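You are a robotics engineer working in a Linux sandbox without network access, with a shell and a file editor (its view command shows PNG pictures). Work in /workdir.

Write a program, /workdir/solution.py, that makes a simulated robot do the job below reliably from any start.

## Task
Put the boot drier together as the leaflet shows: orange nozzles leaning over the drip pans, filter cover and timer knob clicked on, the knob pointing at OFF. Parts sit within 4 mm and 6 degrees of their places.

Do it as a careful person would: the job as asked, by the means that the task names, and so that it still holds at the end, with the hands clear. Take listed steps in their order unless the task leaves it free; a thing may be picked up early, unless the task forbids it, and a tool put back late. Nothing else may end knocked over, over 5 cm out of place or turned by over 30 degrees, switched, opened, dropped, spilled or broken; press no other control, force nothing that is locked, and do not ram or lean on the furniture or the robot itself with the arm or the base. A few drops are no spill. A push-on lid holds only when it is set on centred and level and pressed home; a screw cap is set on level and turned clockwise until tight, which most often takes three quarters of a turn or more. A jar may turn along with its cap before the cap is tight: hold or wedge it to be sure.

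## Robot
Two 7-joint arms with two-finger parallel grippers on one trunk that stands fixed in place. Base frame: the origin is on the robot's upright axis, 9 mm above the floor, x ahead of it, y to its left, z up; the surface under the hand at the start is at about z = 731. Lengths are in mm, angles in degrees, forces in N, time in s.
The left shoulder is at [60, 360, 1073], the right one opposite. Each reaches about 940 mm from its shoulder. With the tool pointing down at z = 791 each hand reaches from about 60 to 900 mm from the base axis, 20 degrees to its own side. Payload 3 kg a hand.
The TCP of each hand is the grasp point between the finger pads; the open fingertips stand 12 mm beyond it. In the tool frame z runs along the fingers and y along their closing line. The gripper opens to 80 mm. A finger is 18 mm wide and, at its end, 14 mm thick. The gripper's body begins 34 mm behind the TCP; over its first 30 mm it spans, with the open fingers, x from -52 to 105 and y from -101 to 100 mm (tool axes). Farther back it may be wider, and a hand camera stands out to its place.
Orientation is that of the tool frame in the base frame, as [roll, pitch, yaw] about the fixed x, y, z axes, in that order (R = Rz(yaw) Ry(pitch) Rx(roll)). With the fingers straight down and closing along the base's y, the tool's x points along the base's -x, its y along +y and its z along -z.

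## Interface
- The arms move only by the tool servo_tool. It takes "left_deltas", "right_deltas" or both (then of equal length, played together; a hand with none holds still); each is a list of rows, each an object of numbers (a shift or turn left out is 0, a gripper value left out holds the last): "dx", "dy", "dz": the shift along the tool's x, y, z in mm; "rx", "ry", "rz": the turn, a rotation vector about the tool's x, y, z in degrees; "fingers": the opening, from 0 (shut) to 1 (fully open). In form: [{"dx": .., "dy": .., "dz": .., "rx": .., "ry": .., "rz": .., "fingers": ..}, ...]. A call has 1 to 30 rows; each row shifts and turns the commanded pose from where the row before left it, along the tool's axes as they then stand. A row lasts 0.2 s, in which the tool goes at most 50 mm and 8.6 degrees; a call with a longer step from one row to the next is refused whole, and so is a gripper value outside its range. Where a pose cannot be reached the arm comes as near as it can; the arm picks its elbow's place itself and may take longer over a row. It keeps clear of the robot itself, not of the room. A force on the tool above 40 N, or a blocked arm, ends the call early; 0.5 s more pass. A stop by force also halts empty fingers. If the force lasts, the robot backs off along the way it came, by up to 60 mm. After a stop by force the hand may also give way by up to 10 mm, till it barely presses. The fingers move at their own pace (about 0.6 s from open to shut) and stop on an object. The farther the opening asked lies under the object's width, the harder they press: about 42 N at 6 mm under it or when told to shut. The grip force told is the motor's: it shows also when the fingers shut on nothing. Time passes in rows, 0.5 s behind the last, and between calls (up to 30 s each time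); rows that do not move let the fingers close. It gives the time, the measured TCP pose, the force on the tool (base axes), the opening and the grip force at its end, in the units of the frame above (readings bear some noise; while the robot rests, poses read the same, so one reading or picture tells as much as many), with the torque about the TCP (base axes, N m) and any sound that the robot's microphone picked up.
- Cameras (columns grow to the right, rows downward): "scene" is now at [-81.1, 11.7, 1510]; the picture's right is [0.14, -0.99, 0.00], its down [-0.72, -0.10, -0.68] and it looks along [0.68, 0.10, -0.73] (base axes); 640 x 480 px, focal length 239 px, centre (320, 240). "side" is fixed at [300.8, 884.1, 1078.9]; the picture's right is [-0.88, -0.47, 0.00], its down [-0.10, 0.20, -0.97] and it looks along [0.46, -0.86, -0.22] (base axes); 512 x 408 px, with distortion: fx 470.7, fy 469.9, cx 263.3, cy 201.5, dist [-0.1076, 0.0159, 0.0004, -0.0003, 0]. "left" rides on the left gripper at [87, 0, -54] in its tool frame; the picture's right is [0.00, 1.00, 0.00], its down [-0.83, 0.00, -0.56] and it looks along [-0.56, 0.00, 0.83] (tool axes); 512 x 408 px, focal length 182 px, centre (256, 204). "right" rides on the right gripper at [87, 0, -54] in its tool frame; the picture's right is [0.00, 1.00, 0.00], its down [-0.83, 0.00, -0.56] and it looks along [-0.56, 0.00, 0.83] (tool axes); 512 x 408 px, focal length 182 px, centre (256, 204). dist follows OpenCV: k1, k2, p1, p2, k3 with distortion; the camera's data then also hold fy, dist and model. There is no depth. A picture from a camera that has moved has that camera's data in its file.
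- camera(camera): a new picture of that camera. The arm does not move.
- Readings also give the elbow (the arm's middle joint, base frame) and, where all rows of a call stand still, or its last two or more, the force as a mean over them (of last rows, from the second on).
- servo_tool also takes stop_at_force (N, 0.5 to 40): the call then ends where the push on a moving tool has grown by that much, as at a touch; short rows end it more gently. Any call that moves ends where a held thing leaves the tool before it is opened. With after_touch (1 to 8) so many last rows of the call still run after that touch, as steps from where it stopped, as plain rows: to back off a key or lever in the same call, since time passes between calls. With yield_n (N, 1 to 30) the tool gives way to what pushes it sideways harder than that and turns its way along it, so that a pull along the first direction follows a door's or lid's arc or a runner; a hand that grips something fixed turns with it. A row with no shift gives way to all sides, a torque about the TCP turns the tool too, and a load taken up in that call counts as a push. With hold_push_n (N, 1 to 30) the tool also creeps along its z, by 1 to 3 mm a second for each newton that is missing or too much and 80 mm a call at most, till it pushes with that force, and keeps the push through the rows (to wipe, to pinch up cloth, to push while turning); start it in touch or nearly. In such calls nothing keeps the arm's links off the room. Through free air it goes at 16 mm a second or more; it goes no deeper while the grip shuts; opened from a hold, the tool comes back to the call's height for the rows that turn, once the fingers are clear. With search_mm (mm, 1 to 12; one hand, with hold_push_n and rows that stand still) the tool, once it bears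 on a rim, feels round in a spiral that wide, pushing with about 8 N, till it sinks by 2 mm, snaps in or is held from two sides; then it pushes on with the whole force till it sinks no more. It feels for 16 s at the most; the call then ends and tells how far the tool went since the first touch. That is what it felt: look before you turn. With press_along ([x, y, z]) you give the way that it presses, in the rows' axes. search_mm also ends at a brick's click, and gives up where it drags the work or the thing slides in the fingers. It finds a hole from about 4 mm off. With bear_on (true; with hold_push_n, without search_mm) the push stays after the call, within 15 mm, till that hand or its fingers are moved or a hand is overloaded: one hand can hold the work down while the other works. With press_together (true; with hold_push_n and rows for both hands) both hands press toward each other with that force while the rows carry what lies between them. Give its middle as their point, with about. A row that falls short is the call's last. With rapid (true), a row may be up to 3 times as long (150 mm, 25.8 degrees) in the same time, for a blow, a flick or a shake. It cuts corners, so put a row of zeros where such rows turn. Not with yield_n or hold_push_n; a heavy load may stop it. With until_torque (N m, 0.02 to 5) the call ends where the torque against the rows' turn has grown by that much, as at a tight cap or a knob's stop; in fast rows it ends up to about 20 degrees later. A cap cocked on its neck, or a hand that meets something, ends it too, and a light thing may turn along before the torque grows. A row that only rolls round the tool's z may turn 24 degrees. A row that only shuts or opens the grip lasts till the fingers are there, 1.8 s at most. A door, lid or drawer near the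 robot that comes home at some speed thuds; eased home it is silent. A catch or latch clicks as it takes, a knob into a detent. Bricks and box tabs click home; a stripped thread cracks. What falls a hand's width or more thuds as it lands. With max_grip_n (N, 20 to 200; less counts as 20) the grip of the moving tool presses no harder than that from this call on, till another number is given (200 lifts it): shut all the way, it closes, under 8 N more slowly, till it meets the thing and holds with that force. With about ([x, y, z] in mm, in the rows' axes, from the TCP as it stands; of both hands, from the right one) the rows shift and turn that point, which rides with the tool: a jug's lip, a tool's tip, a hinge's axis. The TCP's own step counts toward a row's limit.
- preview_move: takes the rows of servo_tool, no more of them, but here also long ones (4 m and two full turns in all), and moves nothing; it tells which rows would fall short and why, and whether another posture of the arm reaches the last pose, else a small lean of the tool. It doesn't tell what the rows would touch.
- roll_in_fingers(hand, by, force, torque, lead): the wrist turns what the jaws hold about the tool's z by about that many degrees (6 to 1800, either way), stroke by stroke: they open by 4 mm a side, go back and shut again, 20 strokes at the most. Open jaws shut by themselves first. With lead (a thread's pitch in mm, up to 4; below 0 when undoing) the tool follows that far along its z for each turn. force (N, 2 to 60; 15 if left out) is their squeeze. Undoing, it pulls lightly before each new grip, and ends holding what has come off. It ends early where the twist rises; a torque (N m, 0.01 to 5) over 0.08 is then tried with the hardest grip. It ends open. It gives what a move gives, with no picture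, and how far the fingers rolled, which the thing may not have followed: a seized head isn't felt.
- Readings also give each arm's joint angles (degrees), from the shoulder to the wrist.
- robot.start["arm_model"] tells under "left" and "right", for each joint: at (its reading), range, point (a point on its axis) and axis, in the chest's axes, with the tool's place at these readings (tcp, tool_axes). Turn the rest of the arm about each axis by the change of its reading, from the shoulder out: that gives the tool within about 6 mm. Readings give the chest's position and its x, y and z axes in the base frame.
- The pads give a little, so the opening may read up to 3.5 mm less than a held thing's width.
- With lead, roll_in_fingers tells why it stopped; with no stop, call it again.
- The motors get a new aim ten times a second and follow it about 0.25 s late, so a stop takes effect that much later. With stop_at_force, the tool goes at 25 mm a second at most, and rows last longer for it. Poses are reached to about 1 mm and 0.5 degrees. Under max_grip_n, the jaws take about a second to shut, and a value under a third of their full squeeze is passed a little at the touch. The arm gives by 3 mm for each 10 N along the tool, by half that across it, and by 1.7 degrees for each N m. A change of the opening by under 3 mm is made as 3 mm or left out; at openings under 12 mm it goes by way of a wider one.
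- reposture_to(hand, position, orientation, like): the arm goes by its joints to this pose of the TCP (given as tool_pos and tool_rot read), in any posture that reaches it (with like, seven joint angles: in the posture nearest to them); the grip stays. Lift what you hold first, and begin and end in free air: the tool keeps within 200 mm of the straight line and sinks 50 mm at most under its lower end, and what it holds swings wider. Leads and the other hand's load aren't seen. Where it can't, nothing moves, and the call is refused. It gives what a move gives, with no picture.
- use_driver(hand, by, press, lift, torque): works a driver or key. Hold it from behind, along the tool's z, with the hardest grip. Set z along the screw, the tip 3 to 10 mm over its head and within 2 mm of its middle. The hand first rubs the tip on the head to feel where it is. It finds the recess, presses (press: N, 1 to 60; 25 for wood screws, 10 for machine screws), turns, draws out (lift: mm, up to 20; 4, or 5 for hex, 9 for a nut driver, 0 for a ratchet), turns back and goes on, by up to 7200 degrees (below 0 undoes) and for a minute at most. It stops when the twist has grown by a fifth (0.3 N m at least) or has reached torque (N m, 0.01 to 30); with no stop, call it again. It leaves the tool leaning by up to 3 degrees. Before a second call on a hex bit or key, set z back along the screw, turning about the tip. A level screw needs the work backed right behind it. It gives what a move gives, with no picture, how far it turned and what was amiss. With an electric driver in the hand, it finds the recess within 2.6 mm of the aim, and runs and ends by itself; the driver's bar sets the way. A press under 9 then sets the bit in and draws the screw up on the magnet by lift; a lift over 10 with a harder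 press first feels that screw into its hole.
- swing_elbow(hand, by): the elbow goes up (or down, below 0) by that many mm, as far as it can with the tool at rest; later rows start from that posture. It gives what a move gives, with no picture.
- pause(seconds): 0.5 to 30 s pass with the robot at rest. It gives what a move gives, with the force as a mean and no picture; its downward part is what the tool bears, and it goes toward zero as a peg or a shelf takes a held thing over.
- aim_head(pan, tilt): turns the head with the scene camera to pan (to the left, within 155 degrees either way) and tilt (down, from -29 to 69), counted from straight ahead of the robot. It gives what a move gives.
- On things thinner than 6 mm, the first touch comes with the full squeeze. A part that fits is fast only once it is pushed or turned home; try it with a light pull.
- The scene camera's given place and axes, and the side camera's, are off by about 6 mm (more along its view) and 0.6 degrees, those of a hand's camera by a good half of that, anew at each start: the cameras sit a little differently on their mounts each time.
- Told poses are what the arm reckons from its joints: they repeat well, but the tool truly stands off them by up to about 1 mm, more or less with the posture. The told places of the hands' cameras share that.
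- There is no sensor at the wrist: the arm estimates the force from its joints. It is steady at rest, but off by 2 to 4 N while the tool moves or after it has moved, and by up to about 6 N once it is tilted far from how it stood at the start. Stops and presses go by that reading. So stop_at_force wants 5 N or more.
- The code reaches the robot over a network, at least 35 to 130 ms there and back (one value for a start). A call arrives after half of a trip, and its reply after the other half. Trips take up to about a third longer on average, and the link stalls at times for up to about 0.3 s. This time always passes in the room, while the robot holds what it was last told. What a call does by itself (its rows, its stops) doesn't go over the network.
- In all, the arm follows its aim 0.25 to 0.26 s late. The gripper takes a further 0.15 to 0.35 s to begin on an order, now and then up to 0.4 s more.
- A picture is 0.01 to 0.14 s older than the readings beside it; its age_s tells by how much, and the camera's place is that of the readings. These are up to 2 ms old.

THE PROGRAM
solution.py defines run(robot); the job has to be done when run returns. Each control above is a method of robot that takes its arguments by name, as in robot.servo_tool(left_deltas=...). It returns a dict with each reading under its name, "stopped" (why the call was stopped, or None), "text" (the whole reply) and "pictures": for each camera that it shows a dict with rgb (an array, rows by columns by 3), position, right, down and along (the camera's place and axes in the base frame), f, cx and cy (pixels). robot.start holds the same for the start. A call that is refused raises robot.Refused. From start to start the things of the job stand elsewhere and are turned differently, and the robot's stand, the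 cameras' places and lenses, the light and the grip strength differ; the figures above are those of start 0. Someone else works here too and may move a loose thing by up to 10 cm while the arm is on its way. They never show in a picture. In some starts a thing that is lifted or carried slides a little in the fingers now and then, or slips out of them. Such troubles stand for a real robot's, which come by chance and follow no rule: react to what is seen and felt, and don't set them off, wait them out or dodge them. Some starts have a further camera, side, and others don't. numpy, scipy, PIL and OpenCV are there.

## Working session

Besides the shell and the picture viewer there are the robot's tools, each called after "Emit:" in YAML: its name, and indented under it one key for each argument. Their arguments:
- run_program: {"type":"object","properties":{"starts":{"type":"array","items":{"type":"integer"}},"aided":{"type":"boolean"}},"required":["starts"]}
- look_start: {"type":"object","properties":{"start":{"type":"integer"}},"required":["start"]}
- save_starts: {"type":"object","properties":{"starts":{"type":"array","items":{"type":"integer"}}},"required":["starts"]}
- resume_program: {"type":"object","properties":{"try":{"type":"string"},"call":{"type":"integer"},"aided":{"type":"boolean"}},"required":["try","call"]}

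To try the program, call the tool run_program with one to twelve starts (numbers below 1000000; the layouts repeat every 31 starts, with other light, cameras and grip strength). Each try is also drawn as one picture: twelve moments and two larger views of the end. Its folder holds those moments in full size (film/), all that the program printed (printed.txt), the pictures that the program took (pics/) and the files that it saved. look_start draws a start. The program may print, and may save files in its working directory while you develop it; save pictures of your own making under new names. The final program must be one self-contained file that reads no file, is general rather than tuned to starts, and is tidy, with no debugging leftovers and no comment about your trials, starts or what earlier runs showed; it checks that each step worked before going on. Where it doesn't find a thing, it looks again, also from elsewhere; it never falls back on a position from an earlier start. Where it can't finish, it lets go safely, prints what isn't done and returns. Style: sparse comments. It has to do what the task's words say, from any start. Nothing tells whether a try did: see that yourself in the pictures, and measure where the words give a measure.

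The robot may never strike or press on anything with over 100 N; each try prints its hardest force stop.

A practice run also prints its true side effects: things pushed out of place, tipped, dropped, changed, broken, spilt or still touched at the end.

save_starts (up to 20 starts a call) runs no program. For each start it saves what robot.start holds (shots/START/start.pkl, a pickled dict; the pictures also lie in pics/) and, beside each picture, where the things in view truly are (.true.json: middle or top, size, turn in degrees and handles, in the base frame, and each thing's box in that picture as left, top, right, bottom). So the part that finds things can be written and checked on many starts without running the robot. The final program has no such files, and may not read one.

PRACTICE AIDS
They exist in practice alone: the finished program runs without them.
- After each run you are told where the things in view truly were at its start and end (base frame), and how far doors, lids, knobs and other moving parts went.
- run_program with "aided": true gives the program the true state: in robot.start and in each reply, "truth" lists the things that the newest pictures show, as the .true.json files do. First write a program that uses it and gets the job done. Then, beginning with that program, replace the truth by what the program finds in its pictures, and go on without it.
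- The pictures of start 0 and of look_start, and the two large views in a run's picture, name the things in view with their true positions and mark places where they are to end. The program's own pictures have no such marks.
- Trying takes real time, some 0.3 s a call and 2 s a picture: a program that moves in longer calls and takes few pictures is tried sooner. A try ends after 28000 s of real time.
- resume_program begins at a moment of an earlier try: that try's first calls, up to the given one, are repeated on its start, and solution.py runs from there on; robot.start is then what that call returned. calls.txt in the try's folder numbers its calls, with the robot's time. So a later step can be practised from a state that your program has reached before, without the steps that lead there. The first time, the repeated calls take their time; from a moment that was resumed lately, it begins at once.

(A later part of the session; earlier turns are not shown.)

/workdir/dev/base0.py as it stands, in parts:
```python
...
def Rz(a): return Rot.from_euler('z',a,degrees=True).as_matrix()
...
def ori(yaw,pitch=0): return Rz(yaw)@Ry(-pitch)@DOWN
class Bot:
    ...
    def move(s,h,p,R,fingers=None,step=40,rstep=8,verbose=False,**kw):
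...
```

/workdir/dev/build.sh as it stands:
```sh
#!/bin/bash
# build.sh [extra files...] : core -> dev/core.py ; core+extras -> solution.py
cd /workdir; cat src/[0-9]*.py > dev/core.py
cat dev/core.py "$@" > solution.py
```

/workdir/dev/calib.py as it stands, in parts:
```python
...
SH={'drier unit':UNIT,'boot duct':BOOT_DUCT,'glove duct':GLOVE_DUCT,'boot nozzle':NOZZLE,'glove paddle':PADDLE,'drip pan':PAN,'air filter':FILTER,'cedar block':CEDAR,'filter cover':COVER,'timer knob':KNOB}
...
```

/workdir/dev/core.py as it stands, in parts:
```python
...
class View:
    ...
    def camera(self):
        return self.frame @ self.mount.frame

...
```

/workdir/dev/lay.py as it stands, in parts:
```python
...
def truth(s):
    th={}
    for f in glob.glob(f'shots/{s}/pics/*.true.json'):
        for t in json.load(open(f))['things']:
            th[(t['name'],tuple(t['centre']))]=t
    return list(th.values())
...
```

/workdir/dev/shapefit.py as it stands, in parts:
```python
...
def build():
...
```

View /workdir/pics/m1.png

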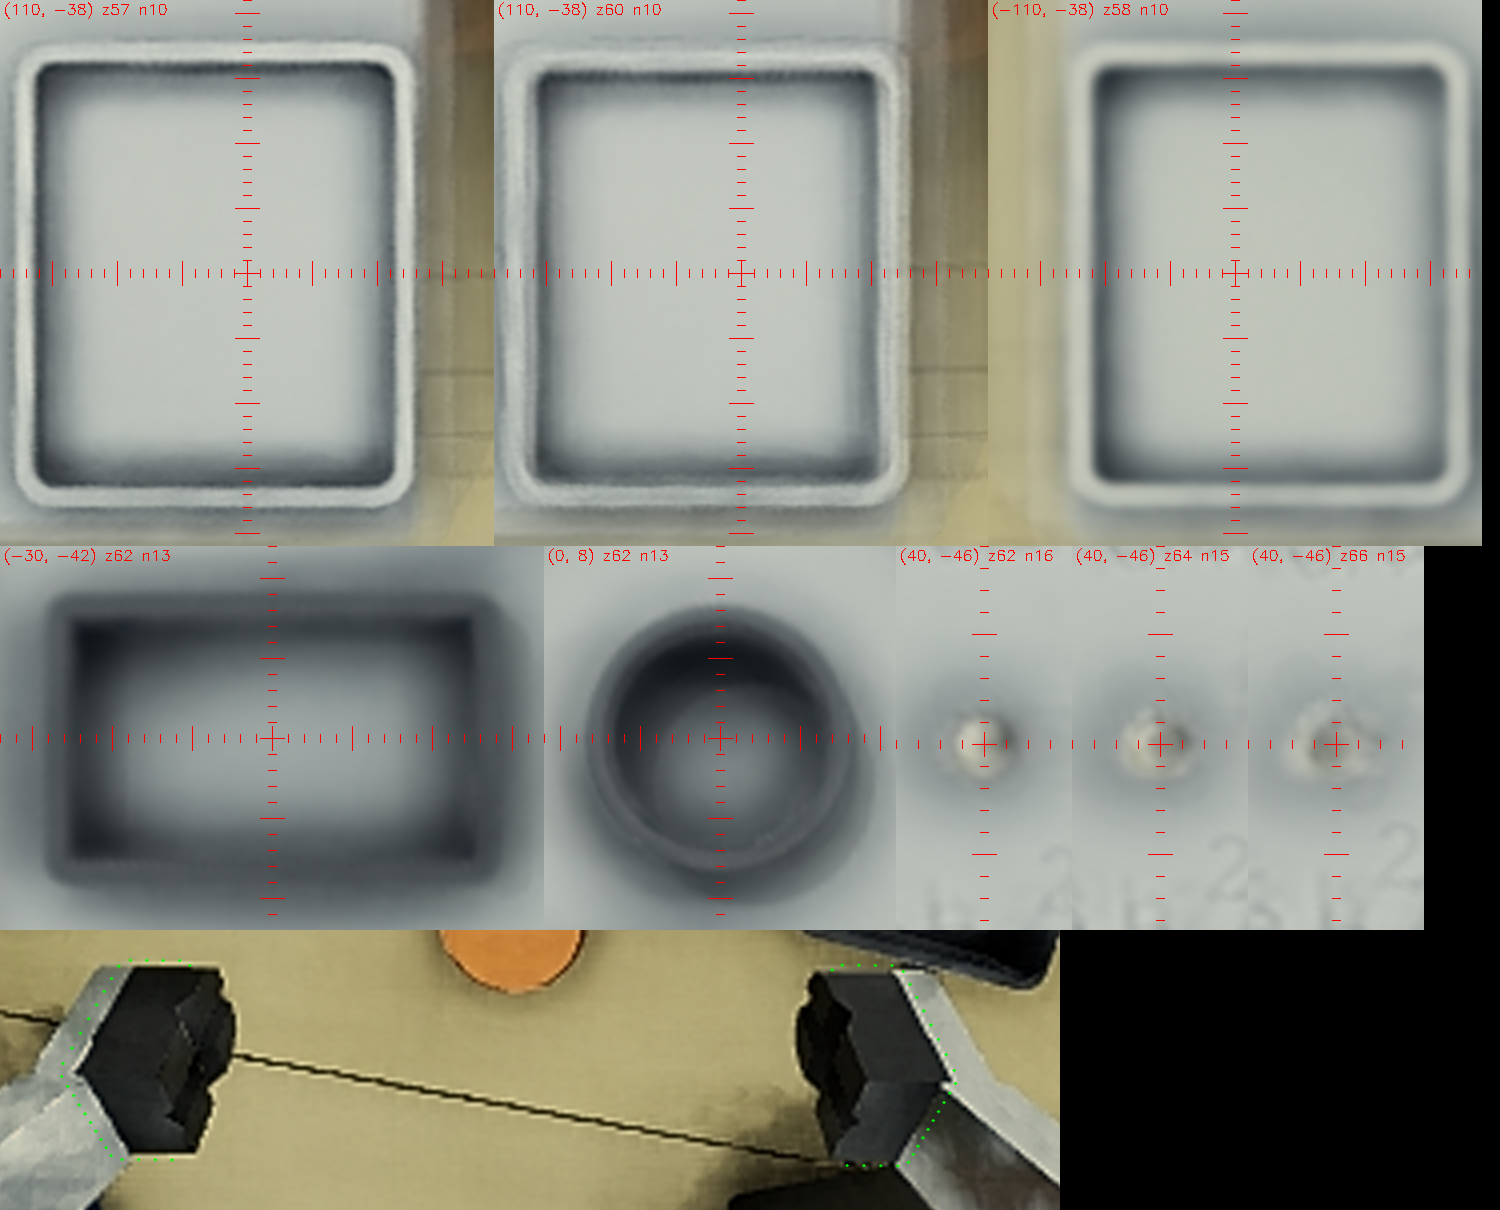

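```bash
cd /workdir
cat dev/base0.py > solution.py; cat >> solution.py <<'E'
import sys
def run(robot):
    out=sys.stdout; sys.stdout=open('log.txt','w')
    b=Bot(robot); h='left'
    U=robot.start['truth'][0]; tz=U['foot_top_z'][0]
    def rows(rs,tag,**kw):
        b.last=robot.servo_tool(left_deltas=rs,**kw); print(tag,b.last['left_tool_pos'],b.last['left_tool_rot'],b.last['left_ft_force'],b.last['left_ft_torque'],b.last['left_width'],b.last['left_grasp_force'],b.last['clock'],b.last['stopped'],[(k,v) for k,v in b.last.items() if k not in robot.start and 'allow' not in k])
    def pause():
        b.last=robot.pause(seconds=0.5); print('  pause',b.last['left_tool_pos'],b.last['left_tool_rot'],b.last['left_ft_force'])
    b.move('right',[480,-600,1080],ori(0))
    b.move(h,[680,100,930],ori(0))
    pause()
    for i in range(2): rows([{}],'zero')
    for i in range(4): rows([{'dx':0.3}],'dx.3')
    for i in range(4): rows([{'dx':-0.3}],'dx-.3')
    for i in range(3): rows([{'dy':0.5}],'dy.5')
    for i in range(3): rows([{'dy':-0.5}],'dy-.5')
    for i in range(3):
        rows([{'dz':10}]*2,'down'); pause(); rows([{'dz':-10}]*2,'up')
    rows([{'dz':1}]*20,'slowdown',stop_at_force=6); rows([{'dz':-1}]*20,'slowup')
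    for i in range(3):
        rows([{'dy':40,'dx':20}]*5,'out'); rows([{'dy':-40,'dx':-20}]*5,'back'); print('  cam',robot.camera(camera=h)['pictures'][h]['position']); pause(); print('  cam',robot.camera(camera=h)['pictures'][h]['position'])
    print(robot.preview_move(left_deltas=[{'dx':-100},{'dx':-200}])); print(robot.preview_move(left_deltas=[{'dx':10}]))
    c=np.array(U['centre'][:2]+[tz])+Rz(U['yaw'])@[-30,-42,0]
    b.move(h,c+[0,0,120],ori(U['yaw']+90),fingers=76)
    b.move(h,c+[0,0,50],ori(U['yaw']+90),step=3,stop_at_force=6)
    pause()
    rows([{'dz':-1.5}],'up')
    rows([{'fingers':0}],'shut')
    for i in range(3): rows([{'dx':3,'dy':-3}]*5,'drag')
    rows([{'rz':2}]*20,'turn')
    rows([{'dz':-2}]*4,'lift'); pause()
    rows([{'dz':2}]*4,'down')
    rows([{'fingers':0.9}],'open')
    rows([{'dz':-20}]*6,'up')
    sys.stdout.close(); sys.stdout=out
E
python3 - <<'E'
import sys; sys.path.insert(0,'/workdir/dev')
from lay import *
print([(t['name'],t['centre']) for t in truth(22)])
E
```

```text
[('drier unit', [694.0, 85.0, 785.0]), ('boot duct', [628.0, 316.0, 797.0]), ('boot nozzle', [827.0, 335.0, 794.0]), ('glove duct', [838.0, 119.0, 777.0]), ('glove paddle', [691.0, 415.0, 795.0]), ('drip pan', [526.0, 272.0, 758.0]), ('boot duct', [617.0, -135.0, 797.0]), ('boot nozzle', [726.0, -306.0, 794.0]), ('glove duct', [434.0, -79.0, 777.0]), ('glove paddle', [526.0, -164.0, 795.0]), ('drip pan', [807.0, -142.0, 758.0]), ('air filter', [473.0, 176.0, 760.0]), ('cedar block', [396.0, -192.0, 762.0]), ('filter cover', [507.0, 32.0, 763.0]), ('timer knob', [565.0, -259.0, 759.0])]
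```

Emit:
run_program:
  starts: [28]
  aided: true

```text
start 28: the program ran to its end; ended at 76 s after 61 calls; force stops 1, the hardest at 40 N; side effects: none; picture: runs/007_start28/film.png
truly, at the start (base frame, mm): drier unit middle [703.0, 116.0, 766.0], turned -84.0 degrees; boot duct middle [499.0, 448.0, 778.0], turned 151.0 degrees; boot nozzle middle [812.0, 339.0, 776.0], turned 167.0 degrees; glove duct middle [842.0, 157.0, 758.0], turned -26.0 degrees; glove paddle middle [563.0, 369.0, 777.0], turned 130.0 degrees; drip pan middle [415.0, 203.0, 740.0], turned -14.0 degrees; boot duct middle [798.0, -135.0, 778.0], turned -70.0 degrees; boot nozzle middle [770.0, -264.0, 776.0], turned -42.0 degrees; glove duct middle [789.0, -192.0, 758.0], turned 101.0 degrees; glove paddle middle [643.0, -166.0, 777.0], turned -10.0 degrees; drip pan middle [501.0, -131.0, 740.0], turned 96.0 degrees; air filter middle [466.0, 119.0, 742.0], turned 4.0 degrees; cedar block middle [862.0, 16.0, 744.0], turned 102.0 degrees; filter cover middle [486.0, -38.0, 745.0], turned 61.0 degrees; timer knob middle [525.0, -199.0, 741.0], turned 175.0 degrees
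truly, at the end (base frame, mm): drier unit middle [668.0, 69.0, 766.0], turned -90.0 degrees; boot duct middle [499.0, 448.0, 778.0], turned 151.0 degrees; boot nozzle middle [812.0, 339.0, 776.0], turned 167.0 degrees; glove duct middle [842.0, 157.0, 758.0], turned -26.0 degrees; glove paddle middle [563.0, 369.0, 777.0], turned 130.0 degrees; drip pan middle [415.0, 203.0, 740.0], turned -14.0 degrees; boot duct middle [798.0, -135.0, 778.0], turned -70.0 degrees; boot nozzle middle [770.0, -264.0, 776.0], turned -42.0 degrees; glove duct middle [789.0, -192.0, 758.0], turned 101.0 degrees; glove paddle middle [643.0, -166.0, 777.0], turned -10.0 degrees; drip pan middle [501.0, -131.0, 740.0], turned 96.0 degrees; air filter middle [466.0, 119.0, 742.0], turned 4.0 degrees; cedar block middle [862.0, 16.0, 744.0], turned 102.0 degrees; filter cover middle [486.0, -38.0, 745.0], turned 61.0 degrees; timer knob middle [525.0, -199.0, 741.0], turned 175.0 degrees
```

```bash
cd /workdir; cat $(ls -d runs/*_start28 | tail -1)/log.txt | sed 's/ None \[\]//' | cut -c1-700
```

```text
move right [ 480. -600. 1080.] err [ 0.4 -0.9  0.9] [ 0.2 -0.1  0. ] [-10.9, -11.8, -18.1, 129.7, -3.9, 61.6, -26.7] t 2.6 F [2.9, 0.1, 1.6] w 79.9 []
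move left [680. 100. 930.] err [-0.2  0.   0.5] [ 0.1  0.1 -0.1] [15.5, 30.3, 8.4, 97.3, -5.4, 52.9, 25.9] t 4.5 F [-0.3, -0.4, -0.7] w 79.9 []
  pause [679.9, 100.1, 929.8] [-180.0, 0.1, 179.8] [-0.4, 0.0, 0.2]
zero [679.9, 100.1, 929.8] [-180.0, 0.1, 179.8] [-0.5, 0.0, 0.1] [-0.02, 0.24, -0.06] 79.9 0.0 6.4 None [('left_mean force', [-0.49, -0.05, 0.14]), ('right_mean force', [2.2, -0.48, 0.43])]
zero [679.9, 100.1, 929.8] [-180.0, 0.1, 179.8] [-0.6, 0.0, 0.1] [-0.01, 0.23, -0.07] 79.9 0.0 7.1 None [('left_mean force', [-0.49, -0.05, 0.13]), ('right_mean force', [2.16, -0.47, 0.44])]
dx.3 [679.9, 100.1, 929.8] [-180.0, 0.1, 179.8] [-0.5, 0.0, 0.2] [-0.01, 0.25, -0.08] 79.9 0.0 7.9
dx.3 [679.9, 100.1, 929.8] [-180.0, 0.1, 179.8] [-0.4, 0.0, 0.1] [-0.02, 0.27, -0.07] 79.9 0.0 8.7
dx.3 [678.9, 100.0, 929.9] [-180.0, 0.1, 179.9] [0.0, -0.3, -0.4] [0.0, 0.29, -0.03] 79.9 0.0 9.4
dx.3 [678.8, 100.1, 929.8] [-180.0, 0.1, 179.9] [0.1, -0.2, -0.4] [0.0, 0.3, -0.04] 79.9 0.1 10.2
dx-.3 [678.8, 100.1, 929.8] [-180.0, 0.1, 179.9] [0.0, -0.2, -0.5] [0.01, 0.3, -0.05] 79.9 0.0 11.0
dx-.3 [678.8, 100.1, 929.8] [-180.0, 0.1, 179.9] [0.0, -0.2, -0.4] [0.01, 0.3, -0.03] 79.9 0.0 11.7
dx-.3 [680.0, 100.2, 929.8] [-180.0, 0.1, 179.9] [0.1, 0.2, -0.2] [-0.12, 0.26, -0.08] 79.9 0.0 12.5
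dx-.3 [679.9, 100.2, 930.0] [-180.0, 0.1, 179.9] [0.1, 0.2, -0.1] [-0.1, 0.25, -0.09] 79.9 0.1 13.2
dy.5 [679.9, 100.2, 929.9] [-180.0, 0.1, 179.9] [0.0, 0.2, -0.1] [-0.11, 0.25, -0.08] 79.9 0.1 14.0
dy.5 [679.7, 101.2, 930.0] [-180.0, 0.1, 179.9] [0.1, 0.3, -1.8] [-0.04, 0.21, -0.01] 79.9 0.1 14.8
dy.5 [679.7, 101.2, 930.0] [-180.0, 0.1, 179.9] [0.4, 0.2, -1.8] [-0.02, 0.23, -0.01] 79.9 0.1 15.5
dy-.5 [679.7, 101.2, 929.9] [-180.0, 0.1, 179.9] [0.2, 0.3, -1.8] [-0.04, 0.22, -0.01] 79.9 0.1 16.3
dy-.5 [679.9, 100.2, 929.8] [-180.0, 0.1, 179.9] [-1.8, 0.8, 0.2] [-0.13, 0.05, -0.09] 79.9 0.0 17.1
dy-.5 [679.9, 100.2, 929.8] [-180.0, 0.1, 179.9] [-1.7, 1.0, 0.2] [-0.15, 0.05, -0.1] 79.9 0.0 17.8
down [680.1, 100.5, 910.2] [-180.0, 0.1, 179.9] [0.2, 0.9, -0.4] [-0.13, 0.46, 0.01] 79.9 0.2 18.8
  pause [680.1, 100.5, 910.5] [-180.0, 0.1, 179.9] [0.0, 0.9, -0.4]
up [679.7, 100.6, 930.2] [-180.0, 0.1, 179.9] [-1.4, -0.3, -1.1] [-0.09, -0.07, -0.09] 79.9 0.1 20.8
down [680.1, 99.6, 909.6] [-180.0, 0.0, 179.9] [0.0, 1.1, 0.0] [-0.19, 0.31, 0.1] 79.9 0.1 21.8
  pause [680.1, 99.9, 909.9] [-180.0, 0.1, 179.9] [-0.2, 0.5, -0.7]
up [679.7, 100.0, 930.0] [-180.0, 0.1, 179.9] [-0.5, 1.1, -1.5] [-0.14, 0.1, -0.04] 79.9 0.1 23.8
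down [679.9, 100.3, 909.7] [-180.0, 0.1, 179.9] [0.1, 1.0, 0.9] [-0.24, 0.31, 0.02] 79.9 0.0 24.8
  pause [679.9, 100.3, 910.0] [-180.0, 0.1, 179.9] [0.3, 1.5, 1.0]
up [679.8, 100.2, 930.3] [-180.0, 0.1, 179.9] [-0.3, -0.5, -0.8] [0.02, -0.02, -0.01] 79.9 0.1 26.8
slowdown [680.2, 100.2, 909.9] [-180.0, 0.1, 179.9] [-0.3, -0.8, 0.8] [0.03, 0.27, -0.07] 79.9 0.2 31.4
slowup [679.5, 100.3, 929.9] [-180.0, 0.1, 179.9] [0.1, 1.0, -0.3] [-0.06, 0.14, -0.17] 79.9 0.2 35.9
out [579.9, 300.0, 930.0] [-179.8, 0.2, 179.8] [0.1, 0.1, -0.1] [-0.17, 0.24, -0.19] 79.9 0.2 37.5
back [679.7, 99.7, 930.0] [179.8, -0.1, 179.9] [-0.1, 0.6, -0.1] [-0.23, 0.17, -0.02] 79.9 0.0 39.0
  cam [593.5 100.  983.3]
  pause [679.5, 100.2, 930.3] [-180.0, 0.1, 179.9] [-1.1, -0.2, 0.1]
  cam [593.2 101.  983.6]
out [580.0, 300.4, 930.5] [-179.8, 0.2, 179.8] [0.7, 0.5, 0.3] [-0.04, 0.13, -0.03] 79.9 0.0 41.8
back [679.8, 100.1, 930.2] [179.8, -0.1, 179.9] [-0.8, 0.1, -2.1] [-0.09, 0.19, -0.17] 79.9 0.1 43.4
  cam [593.6 100.5 983.6]
  pause [679.8, 99.7, 930.1] [-180.0, 0.1, 179.9] [-0.3, 0.6, -0.1]
  cam [593.4 100.4 983.2]
out [581.0, 299.3, 929.9] [-180.0, 0.1, 179.8] [-1.0, 0.7, -1.2] [-0.19, 0.14, 0.0] 79.9 0.0 46.9
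back [680.2, 101.1, 930.9] [-180.0, 0.1, 179.9] [-1.5, 1.1, -0.8] [0.02, 0.12, 0.04] 79.9 0.3 49.2
  cam [593.4 101.9 983.7]
  pause [679.9, 101.1, 930.3] [-180.0, 0.1, 179.8] [-1.1, 0.4, -0.9]
  cam [593.3 101.9 983.5]
{'stopped': None, 'text': 'left hand would fall short: row 2 (row 2: the arm is stretched; short by 159.0 mm and 0.0 degrees; no clear posture reaches the last pose from here)', 'left hand would fall short': 'row 2 (row 2: the arm is stretched; short by 159.0 mm and 0.0 degrees; no clear posture reaches the last pose from here)', 'truth': [{'name': 'drier unit', 'centre': [703.0, 116.0, 766.0], 'size': [284.0, 164.0, 71.0], 'yaw': -84.0, 'tilt': 0, 'foot_top_z': [731.0, 802.0]}, {'name': 'boot duct', 'centre': [499.0, 448.0, 778.0], 'size': [34.0, 44.0, 95.0], 'yaw': 151.0, 'tilt': 0, 'foot_top_z': [731.0, 826.0]}, {'name': 'boot nozzle', 'centre': [812.0, 339.0, 776.0], 'size': [34.0, 71.0,
{'stopped': None, 'text': 'every row is in reach', 'every row is in reach': '', 'truth': [{'name': 'drier unit', 'centre': [703.0, 116.0, 766.0], 'size': [284.0, 164.0, 71.0], 'yaw': -84.0, 'tilt': 0, 'foot_top_z': [731.0, 802.0]}, {'name': 'boot duct', 'centre': [499.0, 448.0, 778.0], 'size': [34.0, 44.0, 95.0], 'yaw': 151.0, 'tilt': 0, 'foot_top_z': [731.0, 826.0]}, {'name': 'boot nozzle', 'centre': [812.0, 339.0, 776.0], 'size': [34.0, 71.0, 90.0], 'yaw': 167.0, 'tilt': 0, 'foot_top_z': [731.0, 821.0]}, {'name': 'glove duct', 'centre': [842.0, 157.0, 758.0], 'size': [30.0, 26.0, 55.0], 'yaw': -26.0, 'tilt': 0, 'foot_top_z': [731.0, 786.0]}, {'name': 'glove paddle', 'centre': [563.0, 369.0
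move left [658.1 141.4 851. ] err [-0.2 -2.2  0.2] [0.09 0.11 0.1 ] [14.3, 32.3, 6.3, 107.4, -5.2, 40.7, 29.7] t 52.5 F [-0.7, 1.1, -0.5] w 76.1 []
STOP stopped in row 20 (left hand): the force on the tool changed by as much as was asked; the commanded pose now lies on the row's line, as far along as the tool got
move left [658.1 141.4 781. ] err [-0.4 -0.1 20.3] [0.1  0.01 0.1 ] [14.8, 37.9, 5.5, 106.6, -5.9, 35.9, 30.1] t 57.0 F [-1.9, 1.0, 4.2] w 76.1 []
  pause [657.7, 141.3, 801.4] [179.9, -0.1, -173.9] [0.2, 1.0, -0.6]
up [658.0, 141.1, 802.9] [179.9, -0.1, -173.9] [-0.6, 0.5, -0.3] [0.03, 0.11, -0.16] 76.1 0.0 58.8
shut [658.0, 141.2, 802.9] [180.0, 0.0, -174.0] [-0.6, 0.6, 0.1] [0.43, 0.18, -0.11] 56.6 36.3 60.5 None [('left_mean force', [-0.65, 0.97, -0.06]), ('right_mean force', [0.51, -1.89, 1.05])]
drag [646.8, 132.0, 800.8] [179.8, 0.0, -172.5] [4.7, 11.5, 1.1] [-0.23, 0.0, 0.3] 56.6 36.0 62.2
drag [632.8, 114.8, 800.3] [179.7, 0.0, -172.2] [2.2, 12.2, -0.9] [-0.71, 0.35, 0.32] 57.1 36.7 63.8
drag [619.8, 98.1, 800.3] [179.7, -0.1, -172.2] [2.3, 9.7, -0.6] [-0.48, 0.21, 0.55] 57.4 36.2 65.3
turn [619.1, 96.4, 800.5] [179.9, -0.7, 175.0] [-1.5, -0.7, -0.6] [-0.18, 0.29, -0.15] 58.6 36.4 67.7 stopped in row 10 (left hand): the force on the tool passed its limit at 40 N (the readings are from after the stop); the commanded pose is now the measured one [('stops so far', '1, the hardest at 40 N'), ('stopped in row 10 (left hand)', 'the force on the tool passed its limit at 40 N (the readings are from after the stop); the commanded pose is now the measured one')]
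lift [618.8, 97.4, 802.2] [180.0, -1.2, 175.3] [-0.8, -0.1, -11.0] [-0.08, 0.18, 0.11] 58.3 35.5 69.1 None [('stops so far', '1, the hardest at 40 N')]
  pause [619.9, 97.7, 803.8] [-179.8, -1.0, 175.4] [0.2, 2.1, -12.0]
down [618.8, 97.7, 800.8] [179.8, -0.7, 175.7] [-7.7, 4.3, -0.6] [0.23, -0.06, 0.38] 58.3 35.9 71.5 None [('stops so far', '1, the hardest at 40 N')]
open [618.4, 98.1, 801.1] [179.7, -0.5, 175.2] [1.0, 0.3, 3.8] [0.1, 0.35, -0.01] 72.0 0.1 74.3 None [('left_mean force', [-0.49, 0.3, -1.04]), ('right_mean force', [1.15, -1.85, 1.43]), ('stops so far', '1, the hardest at 40 N')]
up [620.4, 97.5, 920.3] [179.9, -0.5, 174.8] [-0.5, 0.0, -1.6] [-0.08, 0.17, -0.14] 72.0 0.2 76.0 None [('stops so far', '1, the hardest at 40 N')]
```

```bash
cd /workdir && ls && ls dev src runs && cat dev/build.sh
```

```text
dev
pics
runs
shots
solution.py
src
start0
dev:
adj.pkl
base0.py
build.sh
calib.py
core.py
iso.py
lay.py
mont.py
par.json
shapefit.py
show1.py
tab.py
util.py

runs:
002_start1
004_start1
006_start10
006_start12
006_start14
006_start16
007_start28

src:
10_geometry.py
20_shapes.py
30_fit.py
#!/bin/bash
# build.sh [extra files...] : core -> dev/core.py ; core+extras -> solution.py
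cd /workdir; cat src/[0-9]*.py > dev/core.py
cat dev/core.py "$@" > solution.py
```

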